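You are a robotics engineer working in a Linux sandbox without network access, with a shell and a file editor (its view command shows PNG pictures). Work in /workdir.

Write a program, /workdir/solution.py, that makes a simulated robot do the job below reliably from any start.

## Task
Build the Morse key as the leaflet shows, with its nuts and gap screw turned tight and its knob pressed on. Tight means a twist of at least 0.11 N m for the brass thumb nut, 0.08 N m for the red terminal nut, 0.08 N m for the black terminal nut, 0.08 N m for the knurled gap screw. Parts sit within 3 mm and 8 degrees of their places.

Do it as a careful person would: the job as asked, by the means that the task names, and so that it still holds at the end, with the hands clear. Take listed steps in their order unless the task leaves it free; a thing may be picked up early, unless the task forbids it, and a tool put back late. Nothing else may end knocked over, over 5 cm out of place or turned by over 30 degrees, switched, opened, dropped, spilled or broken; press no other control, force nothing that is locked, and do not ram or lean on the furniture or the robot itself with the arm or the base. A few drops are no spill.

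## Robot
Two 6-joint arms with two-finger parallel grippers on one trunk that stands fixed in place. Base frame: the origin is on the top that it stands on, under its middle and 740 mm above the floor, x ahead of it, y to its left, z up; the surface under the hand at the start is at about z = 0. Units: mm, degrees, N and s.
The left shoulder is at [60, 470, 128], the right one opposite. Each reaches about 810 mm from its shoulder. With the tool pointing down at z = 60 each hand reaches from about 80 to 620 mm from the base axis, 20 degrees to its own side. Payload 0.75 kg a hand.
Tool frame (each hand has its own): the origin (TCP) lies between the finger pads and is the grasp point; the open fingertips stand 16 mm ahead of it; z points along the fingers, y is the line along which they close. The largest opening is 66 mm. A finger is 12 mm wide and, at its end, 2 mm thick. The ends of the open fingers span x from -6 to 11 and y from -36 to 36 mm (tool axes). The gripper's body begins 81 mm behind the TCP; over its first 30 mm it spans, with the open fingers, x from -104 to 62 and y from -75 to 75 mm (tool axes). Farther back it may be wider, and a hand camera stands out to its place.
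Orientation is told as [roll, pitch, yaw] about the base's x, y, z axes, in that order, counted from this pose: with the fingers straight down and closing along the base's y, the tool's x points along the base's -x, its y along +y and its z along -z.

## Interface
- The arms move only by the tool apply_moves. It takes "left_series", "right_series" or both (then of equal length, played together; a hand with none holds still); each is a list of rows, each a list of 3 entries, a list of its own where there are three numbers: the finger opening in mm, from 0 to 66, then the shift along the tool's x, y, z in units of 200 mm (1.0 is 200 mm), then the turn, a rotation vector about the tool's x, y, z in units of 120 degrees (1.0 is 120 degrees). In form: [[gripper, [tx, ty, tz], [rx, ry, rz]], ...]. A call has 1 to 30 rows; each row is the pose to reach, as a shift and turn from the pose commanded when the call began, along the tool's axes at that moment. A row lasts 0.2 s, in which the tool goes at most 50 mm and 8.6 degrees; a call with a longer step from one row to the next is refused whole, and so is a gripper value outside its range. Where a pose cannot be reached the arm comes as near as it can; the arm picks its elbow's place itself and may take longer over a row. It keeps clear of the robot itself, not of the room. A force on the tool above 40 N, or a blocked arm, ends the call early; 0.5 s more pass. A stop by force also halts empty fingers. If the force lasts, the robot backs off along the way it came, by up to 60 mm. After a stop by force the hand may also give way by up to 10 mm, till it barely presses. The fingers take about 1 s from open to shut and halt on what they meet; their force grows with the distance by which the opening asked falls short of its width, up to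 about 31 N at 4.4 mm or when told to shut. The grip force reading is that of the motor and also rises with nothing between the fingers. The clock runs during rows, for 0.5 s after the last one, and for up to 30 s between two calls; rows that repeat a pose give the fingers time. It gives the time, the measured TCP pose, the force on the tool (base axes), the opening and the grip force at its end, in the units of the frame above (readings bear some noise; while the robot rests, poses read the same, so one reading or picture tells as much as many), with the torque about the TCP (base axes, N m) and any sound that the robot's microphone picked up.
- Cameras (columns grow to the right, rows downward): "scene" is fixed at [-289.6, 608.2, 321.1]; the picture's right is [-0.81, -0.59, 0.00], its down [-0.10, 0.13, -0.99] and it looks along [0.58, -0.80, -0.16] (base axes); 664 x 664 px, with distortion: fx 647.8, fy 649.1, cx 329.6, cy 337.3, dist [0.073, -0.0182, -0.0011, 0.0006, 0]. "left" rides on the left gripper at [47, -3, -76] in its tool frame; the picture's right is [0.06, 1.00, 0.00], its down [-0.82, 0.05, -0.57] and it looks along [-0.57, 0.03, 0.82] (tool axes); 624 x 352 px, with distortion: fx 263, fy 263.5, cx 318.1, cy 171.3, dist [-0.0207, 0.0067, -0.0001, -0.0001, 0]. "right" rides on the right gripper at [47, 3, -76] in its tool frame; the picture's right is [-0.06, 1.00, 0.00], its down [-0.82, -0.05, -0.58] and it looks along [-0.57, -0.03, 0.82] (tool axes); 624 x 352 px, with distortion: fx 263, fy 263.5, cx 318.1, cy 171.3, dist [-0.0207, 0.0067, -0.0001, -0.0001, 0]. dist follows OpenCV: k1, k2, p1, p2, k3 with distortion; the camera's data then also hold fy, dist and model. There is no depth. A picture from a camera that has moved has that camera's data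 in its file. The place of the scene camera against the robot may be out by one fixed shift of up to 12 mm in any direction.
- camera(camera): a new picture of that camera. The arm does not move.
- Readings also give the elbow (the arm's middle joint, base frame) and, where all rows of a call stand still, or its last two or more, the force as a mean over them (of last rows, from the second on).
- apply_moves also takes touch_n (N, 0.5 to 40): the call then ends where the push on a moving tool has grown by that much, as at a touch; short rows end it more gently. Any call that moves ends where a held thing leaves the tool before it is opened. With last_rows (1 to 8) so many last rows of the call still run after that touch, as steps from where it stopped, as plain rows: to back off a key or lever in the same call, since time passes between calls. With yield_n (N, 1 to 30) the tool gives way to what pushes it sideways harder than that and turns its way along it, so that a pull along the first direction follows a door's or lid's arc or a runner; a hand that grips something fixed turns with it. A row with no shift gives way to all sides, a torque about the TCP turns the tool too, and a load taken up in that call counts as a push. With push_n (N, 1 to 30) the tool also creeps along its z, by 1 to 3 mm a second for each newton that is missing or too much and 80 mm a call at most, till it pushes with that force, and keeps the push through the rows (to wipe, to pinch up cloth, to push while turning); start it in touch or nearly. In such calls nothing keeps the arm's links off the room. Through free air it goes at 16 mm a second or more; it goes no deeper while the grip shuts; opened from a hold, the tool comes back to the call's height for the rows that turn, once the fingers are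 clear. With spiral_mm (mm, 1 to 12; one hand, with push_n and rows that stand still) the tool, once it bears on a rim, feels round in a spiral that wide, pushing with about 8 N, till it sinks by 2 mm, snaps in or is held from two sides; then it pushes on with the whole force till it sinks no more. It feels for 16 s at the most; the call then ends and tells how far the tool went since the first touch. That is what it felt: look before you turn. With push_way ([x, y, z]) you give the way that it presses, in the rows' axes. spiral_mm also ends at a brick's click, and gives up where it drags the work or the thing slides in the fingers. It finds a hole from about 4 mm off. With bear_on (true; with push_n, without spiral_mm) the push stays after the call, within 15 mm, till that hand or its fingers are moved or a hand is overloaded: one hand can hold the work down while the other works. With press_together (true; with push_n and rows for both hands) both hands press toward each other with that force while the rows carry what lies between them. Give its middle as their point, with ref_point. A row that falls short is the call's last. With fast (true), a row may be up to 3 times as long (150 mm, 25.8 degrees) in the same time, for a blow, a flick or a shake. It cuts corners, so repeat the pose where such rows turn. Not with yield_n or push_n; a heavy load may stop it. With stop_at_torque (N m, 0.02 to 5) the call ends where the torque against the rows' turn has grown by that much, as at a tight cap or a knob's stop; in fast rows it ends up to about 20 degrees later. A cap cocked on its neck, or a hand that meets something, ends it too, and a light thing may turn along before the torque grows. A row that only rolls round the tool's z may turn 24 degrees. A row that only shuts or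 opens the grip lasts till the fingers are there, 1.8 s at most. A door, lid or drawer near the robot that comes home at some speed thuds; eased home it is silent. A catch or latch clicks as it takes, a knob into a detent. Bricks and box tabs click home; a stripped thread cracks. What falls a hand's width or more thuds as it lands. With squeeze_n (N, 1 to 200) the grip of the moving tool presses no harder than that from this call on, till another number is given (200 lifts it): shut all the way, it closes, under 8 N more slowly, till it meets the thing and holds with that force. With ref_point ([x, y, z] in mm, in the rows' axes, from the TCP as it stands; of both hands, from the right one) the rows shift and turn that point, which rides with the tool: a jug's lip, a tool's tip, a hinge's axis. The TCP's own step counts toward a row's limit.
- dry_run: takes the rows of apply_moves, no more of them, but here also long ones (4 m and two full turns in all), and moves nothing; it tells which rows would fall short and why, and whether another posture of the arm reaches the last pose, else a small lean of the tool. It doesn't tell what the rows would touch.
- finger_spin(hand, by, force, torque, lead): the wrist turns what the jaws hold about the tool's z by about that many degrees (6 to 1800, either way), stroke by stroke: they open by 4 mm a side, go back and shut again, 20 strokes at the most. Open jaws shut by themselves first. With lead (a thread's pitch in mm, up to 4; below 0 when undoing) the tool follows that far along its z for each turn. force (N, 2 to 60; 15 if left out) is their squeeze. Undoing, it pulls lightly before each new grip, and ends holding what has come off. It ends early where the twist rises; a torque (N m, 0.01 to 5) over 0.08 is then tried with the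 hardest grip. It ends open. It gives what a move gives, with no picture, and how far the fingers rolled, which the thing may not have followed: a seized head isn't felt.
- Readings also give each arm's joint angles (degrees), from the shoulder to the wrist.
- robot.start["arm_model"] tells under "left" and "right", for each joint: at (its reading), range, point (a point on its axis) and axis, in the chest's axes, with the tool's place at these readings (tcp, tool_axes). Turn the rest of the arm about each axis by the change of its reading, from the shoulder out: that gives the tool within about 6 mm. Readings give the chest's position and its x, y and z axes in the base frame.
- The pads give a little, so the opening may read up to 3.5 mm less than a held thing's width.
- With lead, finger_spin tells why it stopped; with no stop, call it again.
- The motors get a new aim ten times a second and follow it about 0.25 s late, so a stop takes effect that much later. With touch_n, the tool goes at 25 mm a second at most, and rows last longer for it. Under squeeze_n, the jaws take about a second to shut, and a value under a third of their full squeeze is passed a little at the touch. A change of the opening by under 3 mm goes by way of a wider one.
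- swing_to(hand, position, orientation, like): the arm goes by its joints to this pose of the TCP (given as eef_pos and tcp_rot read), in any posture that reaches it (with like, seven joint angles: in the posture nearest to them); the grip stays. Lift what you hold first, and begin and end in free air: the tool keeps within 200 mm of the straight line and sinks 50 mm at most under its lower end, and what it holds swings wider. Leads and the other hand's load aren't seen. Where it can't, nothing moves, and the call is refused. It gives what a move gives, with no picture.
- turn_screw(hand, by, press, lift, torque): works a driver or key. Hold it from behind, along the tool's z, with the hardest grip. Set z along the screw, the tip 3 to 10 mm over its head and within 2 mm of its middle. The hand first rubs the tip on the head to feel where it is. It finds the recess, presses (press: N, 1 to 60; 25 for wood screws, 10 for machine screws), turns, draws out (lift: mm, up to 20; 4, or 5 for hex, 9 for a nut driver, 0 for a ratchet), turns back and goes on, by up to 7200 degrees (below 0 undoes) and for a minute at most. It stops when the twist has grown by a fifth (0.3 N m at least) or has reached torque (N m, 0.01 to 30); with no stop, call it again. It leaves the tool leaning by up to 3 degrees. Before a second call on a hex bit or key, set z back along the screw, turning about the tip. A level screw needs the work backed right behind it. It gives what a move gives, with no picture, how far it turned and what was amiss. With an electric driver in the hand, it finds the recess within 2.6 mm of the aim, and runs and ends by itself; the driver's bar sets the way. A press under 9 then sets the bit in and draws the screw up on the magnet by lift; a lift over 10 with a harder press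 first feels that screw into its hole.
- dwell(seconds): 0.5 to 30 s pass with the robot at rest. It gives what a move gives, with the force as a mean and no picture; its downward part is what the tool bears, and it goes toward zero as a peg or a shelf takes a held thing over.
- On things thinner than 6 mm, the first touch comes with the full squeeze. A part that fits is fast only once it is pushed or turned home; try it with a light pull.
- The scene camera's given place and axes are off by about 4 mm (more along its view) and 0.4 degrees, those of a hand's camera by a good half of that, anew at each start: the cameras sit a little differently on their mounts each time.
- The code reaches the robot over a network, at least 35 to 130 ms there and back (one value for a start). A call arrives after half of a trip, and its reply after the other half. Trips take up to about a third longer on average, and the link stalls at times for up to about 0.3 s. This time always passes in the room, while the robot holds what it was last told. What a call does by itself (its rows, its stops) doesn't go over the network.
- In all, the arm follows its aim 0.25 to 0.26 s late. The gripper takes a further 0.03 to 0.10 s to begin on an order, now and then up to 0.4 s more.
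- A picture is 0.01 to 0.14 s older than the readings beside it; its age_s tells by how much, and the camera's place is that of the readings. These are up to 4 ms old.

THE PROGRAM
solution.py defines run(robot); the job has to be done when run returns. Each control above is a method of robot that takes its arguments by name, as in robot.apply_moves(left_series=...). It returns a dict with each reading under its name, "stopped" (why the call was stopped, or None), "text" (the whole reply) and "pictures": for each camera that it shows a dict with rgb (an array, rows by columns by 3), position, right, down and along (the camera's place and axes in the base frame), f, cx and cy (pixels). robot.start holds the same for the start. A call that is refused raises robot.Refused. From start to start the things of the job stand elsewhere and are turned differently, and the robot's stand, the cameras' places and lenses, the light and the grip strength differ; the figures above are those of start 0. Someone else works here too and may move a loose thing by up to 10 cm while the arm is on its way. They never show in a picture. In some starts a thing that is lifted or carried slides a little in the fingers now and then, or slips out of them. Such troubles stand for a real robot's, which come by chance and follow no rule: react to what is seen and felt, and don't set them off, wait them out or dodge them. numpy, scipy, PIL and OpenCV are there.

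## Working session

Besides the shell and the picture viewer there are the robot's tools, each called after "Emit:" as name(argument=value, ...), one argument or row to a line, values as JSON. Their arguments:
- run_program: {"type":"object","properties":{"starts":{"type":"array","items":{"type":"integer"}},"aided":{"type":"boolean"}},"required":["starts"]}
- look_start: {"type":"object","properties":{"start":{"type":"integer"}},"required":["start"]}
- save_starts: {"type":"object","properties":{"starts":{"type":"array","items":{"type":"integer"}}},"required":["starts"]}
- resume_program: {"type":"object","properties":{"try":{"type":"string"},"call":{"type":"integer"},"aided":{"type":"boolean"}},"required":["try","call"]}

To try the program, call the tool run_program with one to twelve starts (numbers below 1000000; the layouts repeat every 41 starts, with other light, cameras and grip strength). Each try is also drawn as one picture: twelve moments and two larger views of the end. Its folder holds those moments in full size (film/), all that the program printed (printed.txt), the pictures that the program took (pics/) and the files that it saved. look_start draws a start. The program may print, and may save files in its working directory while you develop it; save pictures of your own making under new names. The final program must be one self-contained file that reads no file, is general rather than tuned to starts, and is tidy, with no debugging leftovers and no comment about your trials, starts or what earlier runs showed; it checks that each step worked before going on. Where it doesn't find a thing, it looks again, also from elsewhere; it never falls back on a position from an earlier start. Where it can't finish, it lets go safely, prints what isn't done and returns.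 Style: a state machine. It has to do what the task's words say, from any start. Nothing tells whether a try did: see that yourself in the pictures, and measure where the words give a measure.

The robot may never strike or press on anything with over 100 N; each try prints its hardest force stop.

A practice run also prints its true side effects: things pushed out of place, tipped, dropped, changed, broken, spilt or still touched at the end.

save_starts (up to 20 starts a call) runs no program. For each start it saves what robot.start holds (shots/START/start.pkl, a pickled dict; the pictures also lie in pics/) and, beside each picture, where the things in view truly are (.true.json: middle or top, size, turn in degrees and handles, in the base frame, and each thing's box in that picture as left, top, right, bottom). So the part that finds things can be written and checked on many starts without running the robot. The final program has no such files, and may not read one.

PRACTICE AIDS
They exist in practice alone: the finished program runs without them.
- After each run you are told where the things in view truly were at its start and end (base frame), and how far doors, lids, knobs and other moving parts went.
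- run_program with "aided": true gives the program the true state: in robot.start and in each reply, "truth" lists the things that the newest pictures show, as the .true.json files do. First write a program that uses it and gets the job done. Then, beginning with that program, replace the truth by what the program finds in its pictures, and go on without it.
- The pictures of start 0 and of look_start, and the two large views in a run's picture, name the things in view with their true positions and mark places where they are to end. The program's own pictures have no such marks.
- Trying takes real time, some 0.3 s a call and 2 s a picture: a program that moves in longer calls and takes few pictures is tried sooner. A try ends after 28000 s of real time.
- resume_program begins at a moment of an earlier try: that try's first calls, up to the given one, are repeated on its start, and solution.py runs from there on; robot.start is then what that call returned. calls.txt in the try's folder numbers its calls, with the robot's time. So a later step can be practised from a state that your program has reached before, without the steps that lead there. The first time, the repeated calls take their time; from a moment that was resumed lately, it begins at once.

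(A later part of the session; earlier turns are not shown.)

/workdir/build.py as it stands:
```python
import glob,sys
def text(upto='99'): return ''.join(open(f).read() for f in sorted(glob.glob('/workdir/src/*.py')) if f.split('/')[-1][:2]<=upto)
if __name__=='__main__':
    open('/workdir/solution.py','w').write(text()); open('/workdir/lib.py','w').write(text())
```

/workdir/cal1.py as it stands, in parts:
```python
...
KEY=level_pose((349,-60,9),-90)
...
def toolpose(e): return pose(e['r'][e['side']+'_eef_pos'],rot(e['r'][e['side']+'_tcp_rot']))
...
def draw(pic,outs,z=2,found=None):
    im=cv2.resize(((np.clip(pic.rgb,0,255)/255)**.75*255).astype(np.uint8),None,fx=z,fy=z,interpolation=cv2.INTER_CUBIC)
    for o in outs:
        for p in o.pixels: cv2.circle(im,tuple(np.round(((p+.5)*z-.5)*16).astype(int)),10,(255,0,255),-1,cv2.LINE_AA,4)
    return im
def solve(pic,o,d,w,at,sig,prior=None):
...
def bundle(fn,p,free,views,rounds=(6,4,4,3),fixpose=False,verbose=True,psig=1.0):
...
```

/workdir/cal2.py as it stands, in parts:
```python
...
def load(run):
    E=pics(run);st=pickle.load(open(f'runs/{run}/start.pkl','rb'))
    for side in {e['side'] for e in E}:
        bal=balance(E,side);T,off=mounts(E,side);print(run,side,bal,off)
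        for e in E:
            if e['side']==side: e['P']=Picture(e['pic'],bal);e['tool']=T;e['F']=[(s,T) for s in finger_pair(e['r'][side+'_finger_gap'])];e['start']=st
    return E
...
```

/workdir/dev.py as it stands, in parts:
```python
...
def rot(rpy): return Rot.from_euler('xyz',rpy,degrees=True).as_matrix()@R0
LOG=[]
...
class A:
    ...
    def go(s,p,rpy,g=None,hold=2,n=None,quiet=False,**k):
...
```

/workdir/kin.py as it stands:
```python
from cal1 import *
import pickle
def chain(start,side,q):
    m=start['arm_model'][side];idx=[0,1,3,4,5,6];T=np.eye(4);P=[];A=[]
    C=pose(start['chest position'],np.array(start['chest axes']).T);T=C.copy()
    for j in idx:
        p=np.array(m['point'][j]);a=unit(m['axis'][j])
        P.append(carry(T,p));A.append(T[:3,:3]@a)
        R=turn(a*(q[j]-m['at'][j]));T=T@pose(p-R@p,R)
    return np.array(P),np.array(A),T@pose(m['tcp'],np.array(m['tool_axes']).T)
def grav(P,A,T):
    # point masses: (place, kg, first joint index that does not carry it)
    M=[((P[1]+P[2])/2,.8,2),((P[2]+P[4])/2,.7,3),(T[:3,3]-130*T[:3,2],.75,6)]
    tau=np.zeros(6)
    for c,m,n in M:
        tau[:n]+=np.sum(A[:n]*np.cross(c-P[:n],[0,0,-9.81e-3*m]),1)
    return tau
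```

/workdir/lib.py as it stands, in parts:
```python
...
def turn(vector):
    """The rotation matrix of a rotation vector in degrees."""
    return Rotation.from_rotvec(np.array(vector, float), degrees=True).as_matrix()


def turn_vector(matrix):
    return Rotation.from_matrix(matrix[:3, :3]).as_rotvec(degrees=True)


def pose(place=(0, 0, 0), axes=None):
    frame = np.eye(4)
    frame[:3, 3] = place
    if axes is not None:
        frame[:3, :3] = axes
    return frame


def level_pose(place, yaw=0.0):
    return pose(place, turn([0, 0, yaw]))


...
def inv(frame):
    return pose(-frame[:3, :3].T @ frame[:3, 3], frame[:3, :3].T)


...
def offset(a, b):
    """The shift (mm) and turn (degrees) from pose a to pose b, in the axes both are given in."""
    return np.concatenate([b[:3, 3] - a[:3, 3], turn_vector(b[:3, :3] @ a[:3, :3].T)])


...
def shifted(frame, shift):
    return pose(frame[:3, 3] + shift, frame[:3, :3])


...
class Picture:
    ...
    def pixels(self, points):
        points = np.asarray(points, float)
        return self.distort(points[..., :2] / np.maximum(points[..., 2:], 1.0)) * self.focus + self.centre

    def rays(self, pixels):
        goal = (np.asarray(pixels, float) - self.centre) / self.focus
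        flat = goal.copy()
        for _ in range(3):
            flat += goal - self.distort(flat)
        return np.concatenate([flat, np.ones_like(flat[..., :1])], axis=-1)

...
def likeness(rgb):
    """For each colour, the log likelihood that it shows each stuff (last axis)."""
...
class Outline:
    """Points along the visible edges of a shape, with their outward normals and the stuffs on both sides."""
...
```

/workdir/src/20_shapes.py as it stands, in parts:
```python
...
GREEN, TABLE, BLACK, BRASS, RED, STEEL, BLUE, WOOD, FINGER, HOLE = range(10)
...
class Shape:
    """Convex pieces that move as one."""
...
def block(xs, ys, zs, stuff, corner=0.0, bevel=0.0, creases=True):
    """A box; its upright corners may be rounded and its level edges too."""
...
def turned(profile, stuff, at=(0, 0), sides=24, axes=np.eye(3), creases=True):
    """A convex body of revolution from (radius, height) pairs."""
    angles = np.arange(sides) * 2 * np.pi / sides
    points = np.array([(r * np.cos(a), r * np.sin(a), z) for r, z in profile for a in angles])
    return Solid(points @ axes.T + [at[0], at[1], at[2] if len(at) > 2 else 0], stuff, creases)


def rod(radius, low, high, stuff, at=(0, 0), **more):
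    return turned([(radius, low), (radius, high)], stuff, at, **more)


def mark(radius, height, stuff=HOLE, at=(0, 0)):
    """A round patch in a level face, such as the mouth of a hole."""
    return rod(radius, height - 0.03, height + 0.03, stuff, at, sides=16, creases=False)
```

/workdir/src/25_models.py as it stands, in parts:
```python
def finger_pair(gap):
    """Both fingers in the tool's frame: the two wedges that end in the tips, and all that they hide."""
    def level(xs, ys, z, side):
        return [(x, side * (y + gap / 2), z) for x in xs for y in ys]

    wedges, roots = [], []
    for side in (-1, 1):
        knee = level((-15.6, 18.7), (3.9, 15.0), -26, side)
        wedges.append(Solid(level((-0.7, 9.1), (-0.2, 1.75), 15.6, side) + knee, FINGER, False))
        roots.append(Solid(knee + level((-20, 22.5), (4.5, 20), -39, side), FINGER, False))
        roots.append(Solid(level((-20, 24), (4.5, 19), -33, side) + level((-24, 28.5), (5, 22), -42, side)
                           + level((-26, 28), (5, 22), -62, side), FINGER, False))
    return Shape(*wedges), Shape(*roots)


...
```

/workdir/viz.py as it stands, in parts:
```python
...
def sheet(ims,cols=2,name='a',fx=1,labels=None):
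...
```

View /workdir/pics/a.png

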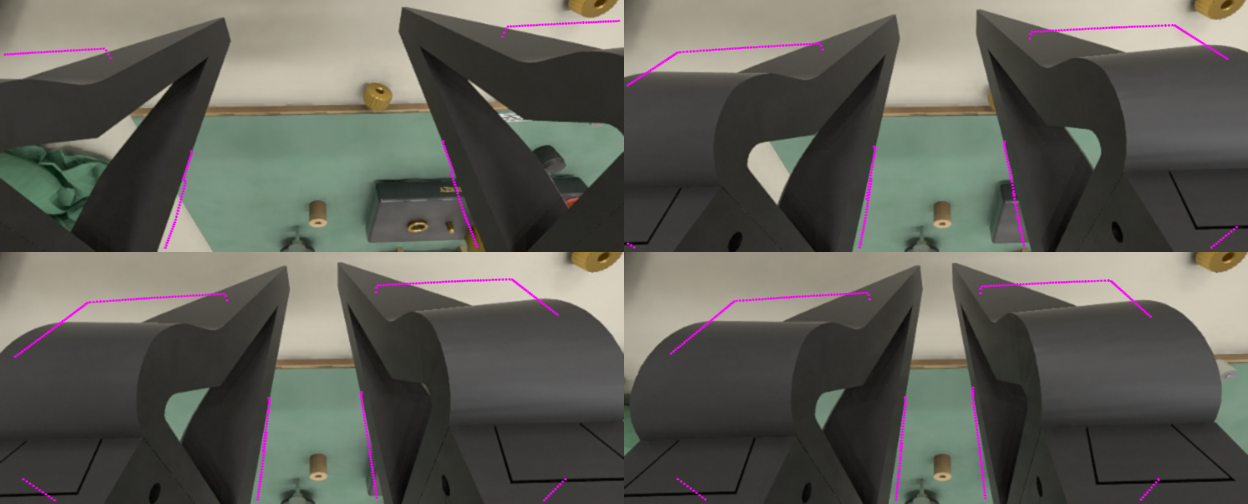

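```bash
cd /workdir; sed -i 's/level((-20, 22.5), (4.5, 20), -39, side)/level((-20, 21.5), (4.5, 19), -38, side)/; s/level((-20, 24), (4.5, 19), -33, side) + level((-24, 28.5), (5, 22), -42, side)/level((-19, 20.5), (4.5, 18), -35, side) + level((-22, 26), (5, 21), -43, side)/; s/level((-26, 28), (5, 22), -62, side)/level((-26, 28), (6, 22), -62, side)/' src/25_models.py; python3 build.py
cat >> cal2.py <<'E'
def kmodel(x,e,C=None):
    P,A,T=chain(e['start'],e['side'],e['r'][e['side']+'_joint angles']);tau=grav(P,A,T)
    dl=x[:6]+tau*np.r_[0,x[9:13],0];G=np.eye(4)
    for j in range(6): R=turn(A[j]*dl[j]);G=G@pose(P[j]-R@P[j],R)
    return pose(x[6:9])@G@toolpose(e)@pose(x[13:16],turn(x[16:19]))@inv(e['tool'])
def kfit(D,sag=1):
    def res(x): return np.r_[np.concatenate([offset(kmodel(x,e),C)*[1,1,1,3,3,3] for e,C in D]),x*np.r_[[.15]*6,[.5]*3,[.3 if sag else 100]*4,[.7]*3,[2]*3]]
    x=least_squares(res,np.zeros(19),loss='soft_l1').x
    return x,np.array([offset(kmodel(x,e),C) for e,C in D])
E
cat > t.py <<'E'
from cal2 import *
p,AT=pickle.load(open('base2.pkl','rb'));X={}
for run in ('006_start0','006_start1'):
  E=load(run)
  for side in ('right','left'):
    D=[(E[i],KEY@pose((0,0,1))@inv(at)) for (r,i),at in AT if r==run and E[i]['side']==side and i not in (7,20,28,32)]
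    for sag in (0,1):
        x,R=kfit(D,sag);print(side,sag,R.std(0),x[:6],x[6:9],x[9:13],x[13:])
    X[run,side]=x
    if side=='right' and run[-1]=='1': print(R)
pickle.dump(X,open('kin.pkl','wb'))
E
python3 t.py
```

```text
006_start0 right [0.88 0.89 0.91] [-1.41 -0.23  0.99 -0.16  0.09 -0.08]
006_start0 left [0.94 0.96 0.99] [-1.16 -0.62 -3.93  0.21 -0.37 -0.  ]
right 0 [0.63 0.32 0.42 0.16 0.16 0.06] [ 0.54 -0.5   0.65 -1.35 -1.61 -2.5 ] [-2.13  0.77 -1.25] [-0. -0. -0. -0.] [-0.79 -0.09 -0.24 -0.05  0.2  -0.01]
right 1 [0.64 0.32 0.36 0.15 0.16 0.06] [ 0.53 -0.26  1.16 -1.35 -1.59 -2.51] [-2.47  0.49 -0.95] [-0.02 -0.2  -0.16 -0.61] [-0.8  -0.06 -0.19 -0.06  0.21 -0.01]
left 0 [0.69 0.55 0.54 0.19 0.15 0.11] [-1.63 -0.37  0.25  5.04 -0.21 -0.72] [-1.26  3.29 -0.18] [ 0.  0.  0. -0.] [-0.21  0.02  0.14 -0.16  0.05  0.  ]
left 1 [0.76 0.53 0.48 0.18 0.16 0.1 ] [-1.61 -0.85 -0.18  5.02 -0.22 -0.7 ] [-0.94  2.93 -0.39] [ 0.05  0.19  0.28 -0.7 ] [-0.2   0.07  0.24 -0.12  0.03  0.  ]
006_start1 right [0.99 1.02 1.1 ] [ 1.14 -1.83 -0.9  -0.04 -0.01 -0.19]
006_start1 left [0.95 0.95 0.99] [-1.15  2.02  1.08 -0.19 -0.23 -0.  ]
right 0 [0.43 0.31 0.57 0.19 0.15 0.12] [ 0.58 -0.24  0.39 -1.45 -0.86  1.79] [-1.39  0.74 -1.22] [-0. -0. -0. -0.] [-0.81 -0.15 -0.13 -0.13  0.14  0.01]
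right 1 [0.42 0.34 0.47 0.17 0.13 0.1 ] [ 0.55 -0.1   1.67 -1.46 -0.79  1.76] [-1.96  0.43 -1.22] [ 0.   -0.47 -0.37 -2.21] [-0.79 -0.07 -0.2  -0.15  0.16  0.01]
[[ 0.33 -0.03 -0.23  0.13  0.07  0.12]
 [ 0.56 -0.15  0.05  0.18  0.13 -0.09]
 [ 0.27 -0.19  0.06  0.05 -0.01  0.08]
 [-0.24 -0.71 -0.46 -0.18  0.1  -0.02]
 [ 0.16  0.31 -1.26 -0.08 -0.15 -0.21]
 [-0.22  0.03  0.03 -0.06 -0.11  0.11]
 [-0.33  0.41  0.03 -0.14 -0.09  0.07]
 [-0.06 -0.6   0.19  0.23 -0.01 -0.06]
 [ 0.21 -0.29  0.13  0.41 -0.24 -0.06]
 [ 0.31  0.38 -0.32 -0.27  0.09  0.08]
 [-0.6   0.41 -0.66 -0.15 -0.14 -0.18]
 [-0.94  0.01  0.55 -0.09 -0.24  0.03]
 [ 0.46 -0.05 -0.22  0.04  0.11  0.  ]
 [-0.39 -0.04  0.57 -0.   -0.3  -0.05]
 [ 0.3   0.02  0.32 -0.11 -0.04 -0.03]
 [-0.45  0.53  0.53  0.06 -0.06 -0.14]]
left 0 [0.36 0.61 0.3  0.12 0.23 0.11] [ 0.27 -0.86  0.45  1.81 -3.61 -2.28] [-4.92  3.91 -1.23] [ 0.  0.  0. -0.] [-0.69  0.42  1.41 -0.02 -0.05  0.01]
left 1 [0.4  0.68 0.25 0.12 0.16 0.11] [ 0.44 -1.64  0.8   1.76 -3.68 -2.12] [-3.2   3.87 -1.7 ] [ 0.06  0.02  0.73 -1.63] [-0.72  0.44  1.87  0.02 -0.06  0.01]
```

```bash
cd /workdir; cat > cal3.py <<'E'
from cal2 import *
o=lambda p:type('o',(),p)
def thumb(p): g=o(p);return Shape(rod(g.cr,0,g.cz,BRASS,creases=False),rod(g.r,g.cz,g.h,BRASS),mark(g.hr,g.h))
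def term(p): g=o(p);return Shape(turned([(g.r,0),(g.r,g.z1),(g.r2,g.h)],BLACK,creases=False))
def stud(p): g=o(p);return Shape(rod(g.r,0,g.z1,STEEL),rod(g.r2,g.z1,g.h,STEEL,sides=12,creases=False))
def screw(p): g=o(p);return Shape(rod(g.sr,0,g.z1,STEEL,sides=12,creases=False),rod(g.nr,g.z1,g.z2,STEEL,sides=12,creases=False),rod(g.r,g.z2,g.h,STEEL))
def knob(p): g=o(p);return Shape(rod(g.sr,0,g.z1,BLACK,creases=False),turned([(g.r1,g.z1),(g.r,g.z2),(g.r,g.z3),(g.r4,g.z4),(3,g.h)],BLACK,creases=False))
def disc(p): g=o(p);return Shape(rod(g.r,0,g.h,BLACK,sides=36,creases=False))
def spring(p): g=o(p);return Shape(rod(g.r,0,g.h,BLUE,creases=False))
def bridge(p): g=o(p);return Shape(block((-g.L,g.L),(-g.W,g.W),(0,g.h),BRASS,g.c),mark(g.hr,g.h,at=(g.hx,0)),mark(g.hr,g.h,at=(-g.hx,0)))
def lever(p):
    g=o(p);return Shape(block((g.x0,g.x1),(-g.W,g.W),(0,g.h),BRASS,g.c),block((g.ax-g.ul,g.ax+g.ul),(-g.uw,g.uw),(0,g.h+.02),BRASS,creases=False),
      rod(g.ar,-g.al,g.al,STEEL,(g.ax,0,g.az),sides=12,axes=turn([90,0,0]),creases=False),turned([(g.pr,g.h),(g.pr,g.pz-1.5),(g.pr-1.5,g.pz)],STEEL,(g.px,0),12,creases=False),mark(g.hr,g.h,at=(g.hx,0)))
PARTS={
'thumb':(thumb,dict(cr=7.,cz=3.5,r=9.4,h=14.,hr=3.),['r'],[(5,level_pose((128,-58,0))),(6,level_pose((128,-58,0)))]),
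'term':(term,dict(r=8.9,z1=14.,r2=7.5,h=17.),['r'],[(i,level_pose((267,-15,9))) for i in (7,8,9,10)]),
'stud':(stud,dict(r=6.5,z1=12.,r2=2.5,h=13.),['r'],[(i,level_pose((217,-4,9))) for i in (7,8)]),
'screw':(screw,dict(sr=2.3,z1=18.,nr=4.,z2=21.,r=8.4,h=32.),['r'],[(i,level_pose((397,-237,9))) for i in (11,12)]),
'knob':(knob,dict(sr=8.,z1=15.,r1=12.,r=14.,z2=17.,z3=23.,r4=10.,z4=26.5,h=28.),['r'],[(i,level_pose((518,-260,9))) for i in (15,16)]),
'disc':(disc,dict(r=22.,h=4.),['r'],[(i,level_pose((444,-239,19))) for i in (11,13,14)]),
'spring':(spring,dict(r=6.3,h=15.),['r'],[(i,level_pose((353,84,9))) for i in (21,22)]),
'bridge':(bridge,dict(L=38.,W=12.,h=7.,c=4.,hx=28.,hr=3.2),['L'],[(i,level_pose((419,126,18),-90)) for i in (23,24,25,26)]),
'lever':(lever,dict(x0=-73.,x1=73.,W=6.,h=10.,c=2.,ax=-27.,ul=7.,uw=8.,ar=2.5,al=17.5,az=10.,pr=3.,pz=26.,px=62.,hx=-63.,hr=2.8),['x0','x1'],[(i,level_pose((484,-64,19),-90)) for i in (17,18,19,20)])}
def coarse2(pic,sh,at,others,R=20):
    o=Outline(pic,sh,at,others,2);like=likeness(pic.rgb)
    k=(o.inner!=o.outer)&(o.inner!=HOLE);D=np.mgrid[-R:R+1,-R:R+1].reshape(2,-1).T;sc=0
    like=np.tanh((like-like[...,:2].max(2,keepdims=True))/3)
    for s in (-2,2):
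        q=np.round(o.pixels[k]+s*o.normal[k]).astype(int)[None]+D[:,None];x=np.clip(q[...,0],0,623);y=np.clip(q[...,1],0,351)
        sc=sc-s*(like[y,x,o.inner[k]]*o.weight[k]).sum(1)
    d=D[sc.argmax()];c=o.pixels.mean(0)
    return shifted(at,(pic.rays(c+d)-pic.rays(c))*at[2,3])
E
cat > t.py <<'E'
from cal3 import *
E=load('007_start0');E6=load('006_start0');X=pickle.load(open('kin.pkl','rb'));ims=[];OUT={}
for e in E: e['tool']=[f for f in E6 if f['side']==e['side']][0]['tool'];e['C']=kmodel(X['006_start0',e['side']],e)
for n,(fn,p,fix,vs) in PARTS.items():
    V=[]
    for i,W in vs:
        e=E[i];a0=inv(e['C'])@W;at=coarse2(e['P'],fn(p),a0,e['F'],14)
        V.append(dict(pic=e['P'],at=at,at0=at.copy(),prior=[.05,.05,.05,10,10,10],others=lambda at,e=e:e['F'],e=e,W=W))
    print(n,end=' ');p=bundle(fn,p,[k for k in p if k not in fix],V,(6,5,4,3,3,3,3),verbose=False,psig=.3)
    print('   ',[(round(float(v['rms']),2),(offset(v['W'],v['e']['C']@v['at'])[:3]).round(1).tolist()) for v in V])
    for v in V[-2:]:
        o_=Outline(v['pic'],fn(p),v['at'],v['others'](0));c=np.clip(o_.pixels.mean(0),50,[570,300]).astype(int)
        ims.append(draw(v['pic'],[o_],3)[(c[1]-50)*3:(c[1]+50)*3,(c[0]-50)*3:(c[0]+50)*3])
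    OUT[n]=(p,[(i,v['at']) for (i,W),v in zip(vs,V)])
pickle.dump(OUT,open('parts.pkl','wb'))
sheet(ims,6)
E
python3 t.py | tail -18
```

```text
thumb {'cr': 5.85, 'cz': 4.42, 'r': 9.4, 'h': 13.45, 'hr': 3.38}
    [(0.38, [0.8, -0.2, -3.0]), (0.21, [-0.1, -1.8, -1.4])]
term {'r': 8.9, 'z1': 12.38, 'r2': 7.41, 'h': 16.78}
    [(0.12, [0.5, -0.5, -0.1]), (0.12, [-0.0, -0.9, -0.4]), (0.19, [0.2, -0.4, 0.9]), (0.15, [-0.5, -1.2, -0.2])]
stud {'r': 6.5, 'z1': 11.03, 'r2': 3.87, 'h': 12.54}
    [(0.21, [0.3, -0.4, -0.1]), (0.24, [0.8, -0.6, -0.9])]
screw {'sr': 1.85, 'z1': 18.34, 'nr': 3.7, 'z2': 22.1, 'r': 8.4, 'h': 31.28}
    [(0.39, [0.8, 0.0, -0.2]), (0.36, [-3.8, -1.2, 1.0])]
knob {'sr': 8.52, 'z1': 14.93, 'r1': 13.14, 'r': 14.0, 'z2': 19.69, 'z3': 21.53, 'r4': 11.6, 'z4': 24.82, 'h': 28.0}
    [(0.33, [0.5, -0.5, 5.1]), (0.18, [-0.4, -3.2, 3.2])]
disc {'r': 22.0, 'h': 3.36}
    [(0.17, [0.2, -0.3, 0.1]), (0.33, [0.5, 0.1, 0.5]), (0.11, [-0.7, 1.3, -0.8])]
spring {'r': 6.3, 'h': 13.42}
    [(0.33, [-0.4, 0.4, -0.3]), (0.38, [0.9, -0.9, -0.5])]
bridge {'L': 38.0, 'W': 12.02, 'h': 6.42, 'c': 5.03, 'hx': 28.03, 'hr': 2.85}
    [(0.31, [-0.8, 0.5, 0.1]), (0.17, [-0.7, 0.1, 0.8]), (0.13, [-0.5, 0.3, -0.4]), (0.2, [-1.2, 0.3, 0.5])]
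lever {'x0': -73.0, 'x1': 73.0, 'W': 5.9, 'h': 9.35, 'c': 3.62, 'ax': -25.84, 'ul': 6.98, 'uw': 8.21, 'ar': 1.05, 'al': 17.4, 'az': 8.31, 'pr': 3.01, 'pz': 25.59, 'px': 60.87, 'hx': -63.63, 'hr': 0.4}
    [(0.23, [0.2, 0.5, 1.0]), (0.3, [-0.3, -1.5, 1.2]), (0.44, [0.7, 0.9, 0.9]), (0.28, [-0.3, -0.4, 2.0])]
```

View /workdir/pics/a.png

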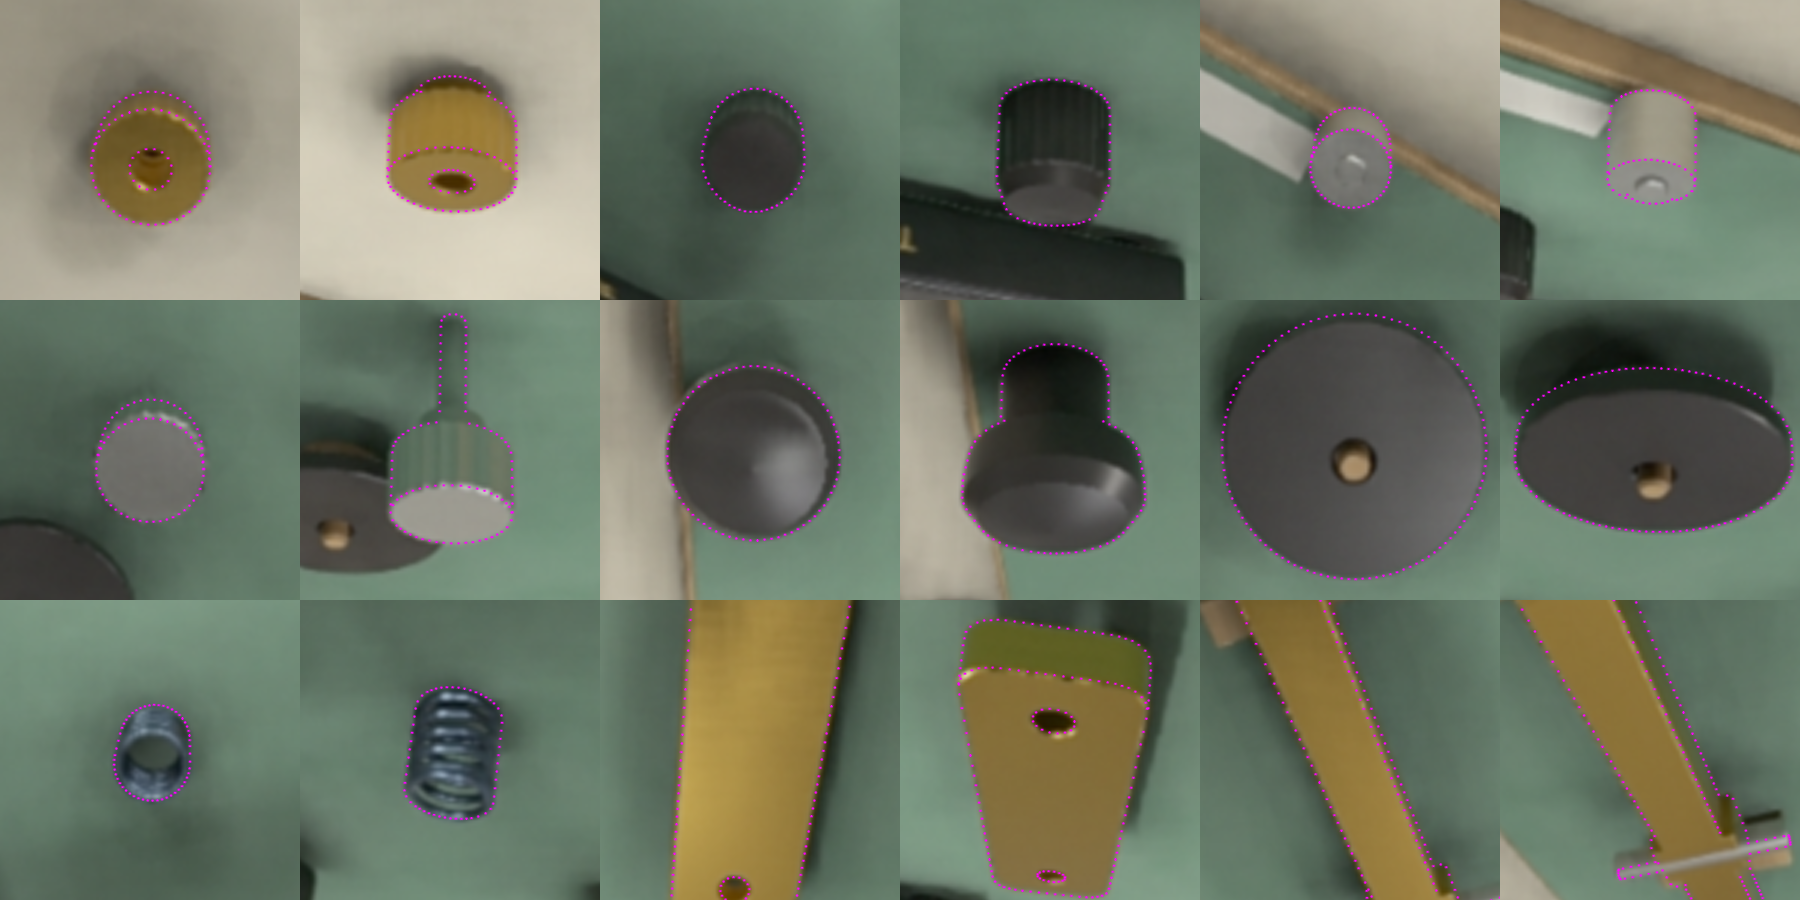

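```bash
cd /workdir; cp t.py cal_parts.py; sed -i "s/prior=\[.05,.05,.05,10,10,10\]/prior=[.3,.3,3,30,30,30]/; s/\[k for k in p if k not in fix\]/[k for k in p if k not in (['x0','x1','ar','hr'] if n=='lever' else ['L'] if n=='bridge' else ['r2'] if n=='stud' else [])]/; s/at0=at.copy()/at0=a0.copy()/" cal_parts.py; python3 cal_parts.py | tail -18
cat >> kin.py <<'E'
def ik(start,side,T,q):
    q=np.array(q,float);idx=[0,1,3,4,5,6]
    for _ in range(6):
        P,A,C=chain(start,side,q);J=np.hstack([np.cross(A,C[:3,3]-P)*np.pi/180,A]).T
        q[idx]+=np.linalg.solve(J,offset(C,T))
    return q[idx]
E
cat > t.py <<'E'
from kin import *
st=pickle.load(open('runs/006_start0/start.pkl','rb'))
def rows(run):
    for e in pickle.load(open(f'runs/{run}/log.pkl','rb')):
        if e['kind']=='move' and e['side']=='right':
            q=e['r']['right_joint angles'];qc=ik(st,'right',pose(e['p'],e['R']),q);qm=ik(st,'right',toolpose(e),q);yield qc,qm,e
pq=None
for i,(qc,qm,e) in enumerate(rows('006_start0')):
    if pq is not None and i>6: print((qm-pq).round(0),(qm-qc).round(2))
    pq=qm
E
python3 t.py
```

```text
thumb {'cr': 7.1, 'cz': 3.45, 'r': 9.42, 'h': 12.59, 'hr': 3.2}
    [(0.34, [0.1, -0.7, -0.5]), (0.24, [0.6, -1.2, -1.0])]
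term {'r': 8.95, 'z1': 12.43, 'r2': 7.4, 'h': 16.79}
    [(0.15, [0.5, -0.5, 0.0]), (0.12, [0.3, -0.8, -0.5]), (0.2, [0.4, -0.3, 0.2]), (0.15, [0.2, -0.8, -0.6])]
stud {'r': 6.48, 'z1': 10.97, 'r2': 2.5, 'h': 13.13}
    [(0.21, [0.3, -0.4, 0.0]), (0.23, [0.3, -0.8, -0.5])]
screw {'sr': 2.67, 'z1': 18.0, 'nr': 4.0, 'z2': 20.45, 'r': 8.6, 'h': 30.22}
    [(0.41, [0.8, 0.1, 0.4]), (0.41, [-0.4, 0.5, 0.2])]
knob {'sr': 8.79, 'z1': 15.32, 'r1': 13.48, 'r': 14.54, 'z2': 20.77, 'z3': 21.92, 'r4': 12.01, 'z4': 25.55, 'h': 28.0}
    [(0.3, [0.7, 0.8, 0.5]), (0.17, [-0.4, 0.2, 0.7])]
disc {'r': 21.93, 'h': 3.33}
    [(0.18, [0.2, -0.3, 0.2]), (0.38, [0.5, 0.2, 0.4]), (0.16, [-0.7, 0.4, -0.3])]
spring {'r': 6.25, 'h': 13.33}
    [(0.36, [-0.4, 0.4, -0.3]), (0.39, [0.0, -0.5, 0.2])]
bridge {'L': 38.0, 'W': 12.04, 'h': 6.46, 'c': 4.91, 'hx': 28.03, 'hr': 2.87}
    [(0.32, [-0.7, 0.4, -0.2]), (0.2, [-0.4, 0.1, 0.6]), (0.14, [-0.5, 0.3, -0.5]), (0.21, [-1.2, -0.1, 0.2])]
lever {'x0': -73.0, 'x1': 73.0, 'W': 5.92, 'h': 9.67, 'c': 3.49, 'ax': -25.19, 'ul': 6.22, 'uw': 8.25, 'ar': 2.5, 'al': 17.55, 'az': 7.15, 'pr': 2.98, 'pz': 26.12, 'px': 61.0, 'hx': -63.13, 'hr': 2.8}
    [(0.24, [0.2, 0.6, 0.5]), (0.36, [-0.2, -0.0, 0.3]), (0.47, [0.7, 0.9, 0.7]), (0.3, [-0.1, 0.5, 1.0])]
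[-13.   2. -19.   0.  17. -14.] [ 0.34 -0.5   0.65 -0.42 -0.24  0.75]
[-10.  44. -72.   0.  29. -10.] [-0.37  0.29 -0.96 -0.2   0.77 -0.01]
[ -2.   3.   7.   0. -11.  -3.] [-0.06  0.25 -1.29 -0.18  0.64  0.03]
[ -2. -11.  25.   0. -12.  -2.] [-0.18  1.3  -0.47 -0.14  0.39  0.04]
[  7.  20. -37.  -0.  17.   7.] [ 0.03 -0.06  0.31 -0.17 -0.   -0.08]
[  9. -24.  45. -20. -27.  15.] [ 0.15  1.57 -1.02 -0.26  0.82 -0.25]
[ 14.  -2.  18. -33.  -8.  36.] [-0.    0.42 -0.73 -0.11  0.14 -0.16]
[-24.  18. -53.  52.  34. -97.] [ 0.1   0.37 -0.55 -0.35  0.54  0.18]
[  4.  -0.   2.   0.  -2. -41.] [-0.16  0.65 -0.55 -0.18  0.38  0.24]
[ -4. -13.  27.  -0. -13.  -4.] [ 0.17  1.3  -0.3  -0.19  0.24  0.41]
[-14. -17.  33.  32. -31. -34.] [ 0.06  1.03 -0.66 -0.55  0.58  0.29]
[ 21.  22. -49. -32.  41.  -5.] [-0.13 -0.42  0.7  -0.17 -0.13  0.07]
[ -0.  -5.  11.  -0.  -4. -35.] [ 0.28  1.37 -0.48 -0.3   0.18  0.41]
[ -7.   8. -15.  -0.   6.  83.] [ 0.03  0.04  0.34 -0.32  0.02 -0.27]
[-0.  0. -1.  0.  0. 80.] [ 0.05  0.23 -0.22 -0.34  0.09 -0.15]
[-2. -5. 10.  0. -4. 43.] [ 0.3   1.38 -0.52 -0.2   0.26  0.12]
[ 2. -4.  8. -0. -4. 47.] [-0.13  1.52 -0.62 -0.26  0.42 -0.39]
[  3.   7. -11.  -0.   3.   3.] [-0.08 -0.63  1.11 -0.28 -0.07 -0.46]
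[ -12.  -11.   11.    0.    0. -102.] [ 0.19  1.09 -0.06 -0.09 -0.39  0.3 ]
[-13.   1.   5.   0.  -8. -13.] [-0.22 -0.72  0.42 -0.04 -0.37 -0.11]
[ 12.  17. -25.  -2.  -0. -18.] [-0.09  0.78 -1.01  0.21  0.69 -0.05]
[-10. -48.  41.   2.  16.  19.] [-0.13  0.92 -1.14  0.02  0.44 -0.43]
```

```bash
cd /workdir; cat > solution.py <<'E'
import sys; sys.path.insert(0,'/workdir')
from kin import *
from dev import A,LOG,save
def run(robot):
    st=robot.start;R=A(robot,'right');L=A(robot,'left')
    L.go([300,300,250],[0,0,0]);R.go([349,-60,120],[0,0,0]);idx=[0,1,3,4,5,6]
    Tc=pose(R.p,R.R);q0=ik(st,'right',Tc,R.last['right_joint angles']);out=[]
    def cmd(qs):
        nonlocal Tc
        rows=[]
        for q in qs:
            f=np.zeros(7);f[idx]=q;T=chain(st,'right',f)[2];D=inv(Tc)@T
            rows.append([66,list(D[:3,3]/200),list(turn_vector(D)/120)])
        r=robot.apply_moves(right_series=rows);Tc=T
        qm=ik(st,'right',pose(r['right_eef_pos'],rot(r['right_tcp_rot'])),r['right_joint angles'])
        out.append((qs[-1]-q0,qm-q0,r['time'],r['right_ft_force'],r['right_wrist_torque']))
    sc=np.array([.4,1,1,.4,.6,.5])*[1,1,-1,1,1,1]
    for a in list(np.arange(0,2.1,.2))+list(np.arange(1.8,-2.1,-.2)): cmd([q0+sc*a])
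    for a in (0,0,0,2,2,2,2,0,0,0,0,-2,-2,-2,0,0): cmd([q0+sc*a])
    for amp in (1.,1.5,2.5):
      for a in (2,-2):
        cmd([q0+sc*a]*2)
        cmd([q0+sc*amp*k for k in (1,-1,.85,-.85,.7,-.7,.55,-.55,.4,-.4,0)])
    pickle.dump(out,open('out.pkl','wb'))
E
```

```text
(no output)
```

Emit:
run_program(
  starts=[0],
)

```text
start 0: the program ran to its end; ended at 65 s after 61 calls; force stops 0; side effects: none; picture: runs/008_start0/film.png
truly, at the start (base frame, mm): contact stud middle [217.0, -4.0, 16.0], turned -116.0 degrees; coil spring middle [353.0, 84.0, 16.0], turned -118.0 degrees; key lever middle [484.0, -64.0, 32.0], turned -90.0 degrees; bearing bridge middle [419.0, 126.0, 22.0], turned -90.0 degrees; finger disc middle [444.0, -239.0, 21.0], turned -90.0 degrees; brass thumb nut middle [200.0, -172.0, 9.0], turned 78.0 degrees; brass thumb nut middle [128.0, -58.0, 7.0], turned 174.0 degrees; knurled gap screw middle [397.0, -237.0, 25.0], turned -43.0 degrees; key knob middle [518.0, -260.0, 23.0], turned -104.0 degrees; red terminal nut middle [549.0, -126.0, 9.0], turned -91.0 degrees; black terminal nut middle [267.0, -15.0, 18.0], turned -167.0 degrees; key base middle [349.0, -60.0, 43.0], turned -90.0 degrees; green work board middle [374.0, -64.0, 14.0], turned -90.0 degrees; green t-shirt middle [329.0, -518.0, 42.0]; morse key leaflet middle [664.0, -69.0, 133.0], turned -89.0 degrees; orange t-shirt middle [278.0, 398.0, 51.0]
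truly, at the end (base frame, mm): contact stud middle [217.0, -4.0, 16.0], turned -116.0 degrees; coil spring middle [353.0, 84.0, 16.0], turned -118.0 degrees; key lever middle [484.0, -64.0, 32.0], turned -90.0 degrees; bearing bridge middle [419.0, 126.0, 22.0], turned -90.0 degrees; finger disc middle [444.0, -239.0, 21.0], turned -90.0 degrees; brass thumb nut middle [200.0, -172.0, 9.0], turned 78.0 degrees; brass thumb nut middle [128.0, -58.0, 7.0], turned 174.0 degrees; knurled gap screw middle [397.0, -237.0, 25.0], turned -43.0 degrees; key knob middle [518.0, -260.0, 23.0], turned -104.0 degrees; red terminal nut middle [549.0, -126.0, 9.0], turned -91.0 degrees; black terminal nut middle [267.0, -15.0, 18.0], turned -167.0 degrees; key base middle [349.0, -60.0, 43.0], turned -90.0 degrees; green work board middle [374.0, -64.0, 14.0], turned -90.0 degrees; orange t-shirt middle [278.0, 398.0, 51.0]; morse key leaflet middle [664.0, -69.0, 133.0], turned -89.0 degrees; folded blue t-shirt middle [582.0, 387.0, 29.0], turned -89.0 degrees
l [300. 300. 250.] [0, 0, 0] err [ 3.3 -2.3 -2.3] [-0.3  0.1  0. ] [6.21, -4.7, 2.53] 
r [349. -60. 120.] [0, 0, 0] err [ 1.8 -5.5  0.1] [-0.4  0.2  0. ] [-7.53, -10.31, -1.95]
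```

```bash
cd /workdir; python3 - <<'E'
import pickle,glob,numpy as np
np.set_printoptions(precision=2,suppress=True,linewidth=160,floatmode='fixed')
o=pickle.load(open(sorted(glob.glob('runs/*/out.pkl'))[-1],'rb'))
for c,m,t,f,tq in o: print(f'{t:.1f} {c[1]:5.2f}',' '.join(f'{v:5.2f}' for v in m*[1,1,-1,1,1,1]),'|',' '.join(f'{v:5.2f}' for v in (m-c)*[1,1,-1,1,1,1]))
E
```

```text
6.3  0.00 -0.48 -0.36 -0.53 -0.15  0.21 -0.46 | -0.48 -0.36 -0.53 -0.15  0.21 -0.46
7.1  0.20 -0.31 -0.29 -0.52 -0.15  0.15 -0.19 | -0.39 -0.49 -0.72 -0.23  0.03 -0.29
7.8  0.40 -0.17  0.38  0.41 -0.07  0.47 -0.06 | -0.33 -0.02  0.01 -0.23  0.23 -0.26
8.6  0.60  0.01  0.32  0.34 -0.07  0.45  0.11 | -0.23 -0.28 -0.26 -0.31  0.09 -0.19
9.4  0.80 -0.00  0.45  0.37 -0.07  0.36  0.11 | -0.32 -0.35 -0.43 -0.39 -0.12 -0.29
10.4  1.00  0.17  0.74  0.55  0.04  0.45  0.26 | -0.23 -0.26 -0.45 -0.36 -0.15 -0.24
11.1  1.20  0.17  0.96  0.83  0.15  0.70  0.25 | -0.31 -0.24 -0.37 -0.33 -0.02 -0.35
11.9  1.40  0.35  1.16  0.99  0.10  0.75  0.44 | -0.21 -0.24 -0.41 -0.46 -0.09 -0.26
12.7  1.60  0.47  1.14  0.91  0.10  0.68  0.56 | -0.17 -0.46 -0.69 -0.54 -0.28 -0.24
13.5  1.80  0.58  1.52  1.37  0.32  1.16  0.63 | -0.14 -0.28 -0.43 -0.40  0.08 -0.27
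14.2  2.00  0.71  1.75  1.65  0.34  1.35  0.67 | -0.09 -0.25 -0.35 -0.46  0.15 -0.33
15.0  1.80  0.73  1.79  1.72  0.34  1.37  0.68 |  0.01 -0.01 -0.08 -0.38  0.29 -0.22
15.8  1.60  0.73  1.81  1.75  0.34  1.39  0.69 |  0.09  0.21  0.15 -0.30  0.43 -0.11
16.5  1.40  0.77  1.79  1.72  0.29  1.10  0.73 |  0.21  0.39  0.32 -0.27  0.26  0.03
17.3  1.20  0.61  1.75  1.59  0.35  0.93  0.57 |  0.13  0.55  0.39 -0.13  0.21 -0.03
18.1  1.00  0.49  1.75  1.62  0.34  0.95  0.45 |  0.09  0.75  0.62 -0.06  0.35 -0.05
18.9  0.80  0.39  1.75  1.61  0.20  0.97  0.36 |  0.07  0.95  0.81 -0.12  0.49 -0.04
19.7  0.60  0.25  1.70  1.29  0.08  0.87  0.23 |  0.01  1.10  0.69 -0.16  0.51 -0.07
20.5  0.40  0.26  1.74  1.17  0.00  0.65  0.25 |  0.10  1.34  0.77 -0.16  0.41  0.05
21.2  0.20  0.09  1.71  1.05  0.08  0.61  0.17 |  0.01  1.51  0.85  0.00  0.49  0.07
22.1  0.00  0.05  1.60  0.65 -0.03  0.48  0.15 |  0.05  1.60  0.65 -0.03  0.48  0.15
22.9 -0.20 -0.02  1.36  0.51 -0.14  0.39  0.19 |  0.06  1.56  0.71 -0.06  0.51  0.29
23.7 -0.40 -0.13  1.22  0.36 -0.08  0.31  0.07 |  0.03  1.62  0.76  0.08  0.55  0.27
24.4 -0.60 -0.23  0.84 -0.24 -0.28 -0.17  0.00 |  0.01  1.44  0.36 -0.04  0.19  0.30
25.2 -0.80 -0.27  0.70 -0.40 -0.30 -0.33 -0.03 |  0.05  1.50  0.40  0.02  0.15  0.37
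26.1 -1.00 -0.34  0.20 -0.98 -0.49 -0.67 -0.48 |  0.06  1.20  0.02 -0.09 -0.07  0.02
26.9 -1.20 -0.39  0.17 -0.99 -0.41 -0.59 -0.53 |  0.09  1.37  0.21  0.07  0.13  0.07
27.6 -1.40 -0.54  0.14 -0.99 -0.47 -0.47 -0.57 |  0.02  1.54  0.41  0.09  0.37  0.13
28.4 -1.60 -0.57 -0.10 -1.02 -0.60 -0.61 -0.69 |  0.07  1.50  0.58  0.04  0.35  0.11
29.3 -1.80 -0.69 -0.15 -1.07 -0.60 -0.62 -0.81 |  0.03  1.65  0.73  0.12  0.46  0.09
30.0 -2.00 -0.69 -0.60 -1.44 -0.81 -0.93 -0.78 |  0.11  1.40  0.56 -0.01  0.27  0.22
30.8  0.00 -0.15 -0.39 -0.76 -0.45 -0.43 -0.29 | -0.15 -0.39 -0.76 -0.45 -0.43 -0.29
31.6  0.00 -0.15 -0.37 -0.74 -0.30 -0.46 -0.31 | -0.15 -0.37 -0.74 -0.30 -0.46 -0.31
32.3  0.00 -0.14 -0.35 -0.71 -0.30 -0.45 -0.30 | -0.14 -0.35 -0.71 -0.30 -0.45 -0.30
33.1  2.00  0.59  1.77  1.64  0.24  1.11  0.76 | -0.21 -0.23 -0.36 -0.56 -0.09 -0.24
33.9  2.00  0.62  1.85  1.75  0.23  1.15  0.69 | -0.18 -0.15 -0.25 -0.57 -0.05 -0.31
34.6  2.00  0.62  1.88  1.82  0.23  1.19  0.68 | -0.18 -0.12 -0.18 -0.57 -0.01 -0.32
35.4  2.00  0.61  1.87  1.75  0.23  1.12  0.68 | -0.19 -0.13 -0.25 -0.57 -0.08 -0.32
36.2  0.00 -0.23  1.90  1.45 -0.08  0.71  0.07 | -0.23  1.90  1.45 -0.08  0.71  0.07
37.0  0.00 -0.23  1.92  1.50 -0.23  0.77 -0.01 | -0.23  1.92  1.50 -0.23  0.77 -0.01
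37.7  0.00 -0.24  1.89  1.49 -0.23  0.79 -0.02 | -0.24  1.89  1.49 -0.23  0.79 -0.02
38.5  0.00 -0.24  1.89  1.51 -0.23  0.80 -0.02 | -0.24  1.89  1.51 -0.23  0.80 -0.02
39.3 -2.00 -1.07  0.06 -0.56 -0.68 -0.37 -1.18 | -0.27  2.06  1.44  0.12  0.83 -0.18
40.0 -2.00 -1.10  0.02 -0.64 -0.68 -0.42 -1.21 | -0.30  2.02  1.36  0.12  0.78 -0.21
40.8 -2.00 -1.09  0.01 -0.67 -0.68 -0.43 -1.20 | -0.29  2.01  1.33  0.12  0.77 -0.20
41.6  0.00 -0.12  0.19  0.24 -0.62  0.22 -0.44 | -0.12  0.19  0.24 -0.62  0.22 -0.44
42.3  0.00 -0.06  0.37  0.37 -0.68  0.26 -0.38 | -0.06  0.37  0.37 -0.68  0.26 -0.38
43.3  2.00  0.59  2.24  2.22  0.42  1.48  0.64 | -0.21  0.24  0.22 -0.38  0.28 -0.36
46.1  0.00 -0.11  1.37  0.61 -0.14  0.49  0.10 | -0.11  1.37  0.61 -0.14  0.49  0.10
47.1 -2.00 -0.75 -0.33 -1.35 -1.09 -1.07 -0.89 |  0.05  1.67  0.65 -0.29  0.13  0.11
49.8  0.00 -0.15  0.43  0.48 -0.45  0.34  0.00 | -0.15  0.43  0.48 -0.45  0.34  0.00
50.8  2.00  0.51  1.88  1.45  0.54  0.91  0.54 | -0.29 -0.12 -0.55 -0.26 -0.29 -0.46
53.6  0.00  0.14  1.12  0.27 -0.39  0.22  0.08 |  0.14  1.12  0.27 -0.39  0.22  0.08
54.5 -2.00 -0.71 -0.45 -1.39 -0.79 -0.89 -0.60 |  0.09  1.55  0.61  0.01  0.31  0.40
57.3  0.00 -0.04  0.49 -0.15 -0.28  0.27 -0.11 | -0.04  0.49 -0.15 -0.28  0.27 -0.11
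58.3  2.00  0.82  1.60  1.43  0.38  1.05  0.97 |  0.02 -0.40 -0.57 -0.42 -0.15 -0.03
61.0  0.00 -0.07  0.71  0.24 -0.27  0.07  0.06 | -0.07  0.71  0.24 -0.27  0.07  0.06
62.0 -2.00 -0.83  0.16 -0.58 -0.97 -0.45 -1.00 | -0.03  2.16  1.42 -0.17  0.75 -0.00
64.8  0.00 -0.04  0.50  0.33 -0.26  0.01 -0.11 | -0.04  0.50  0.33 -0.26  0.01 -0.11
```

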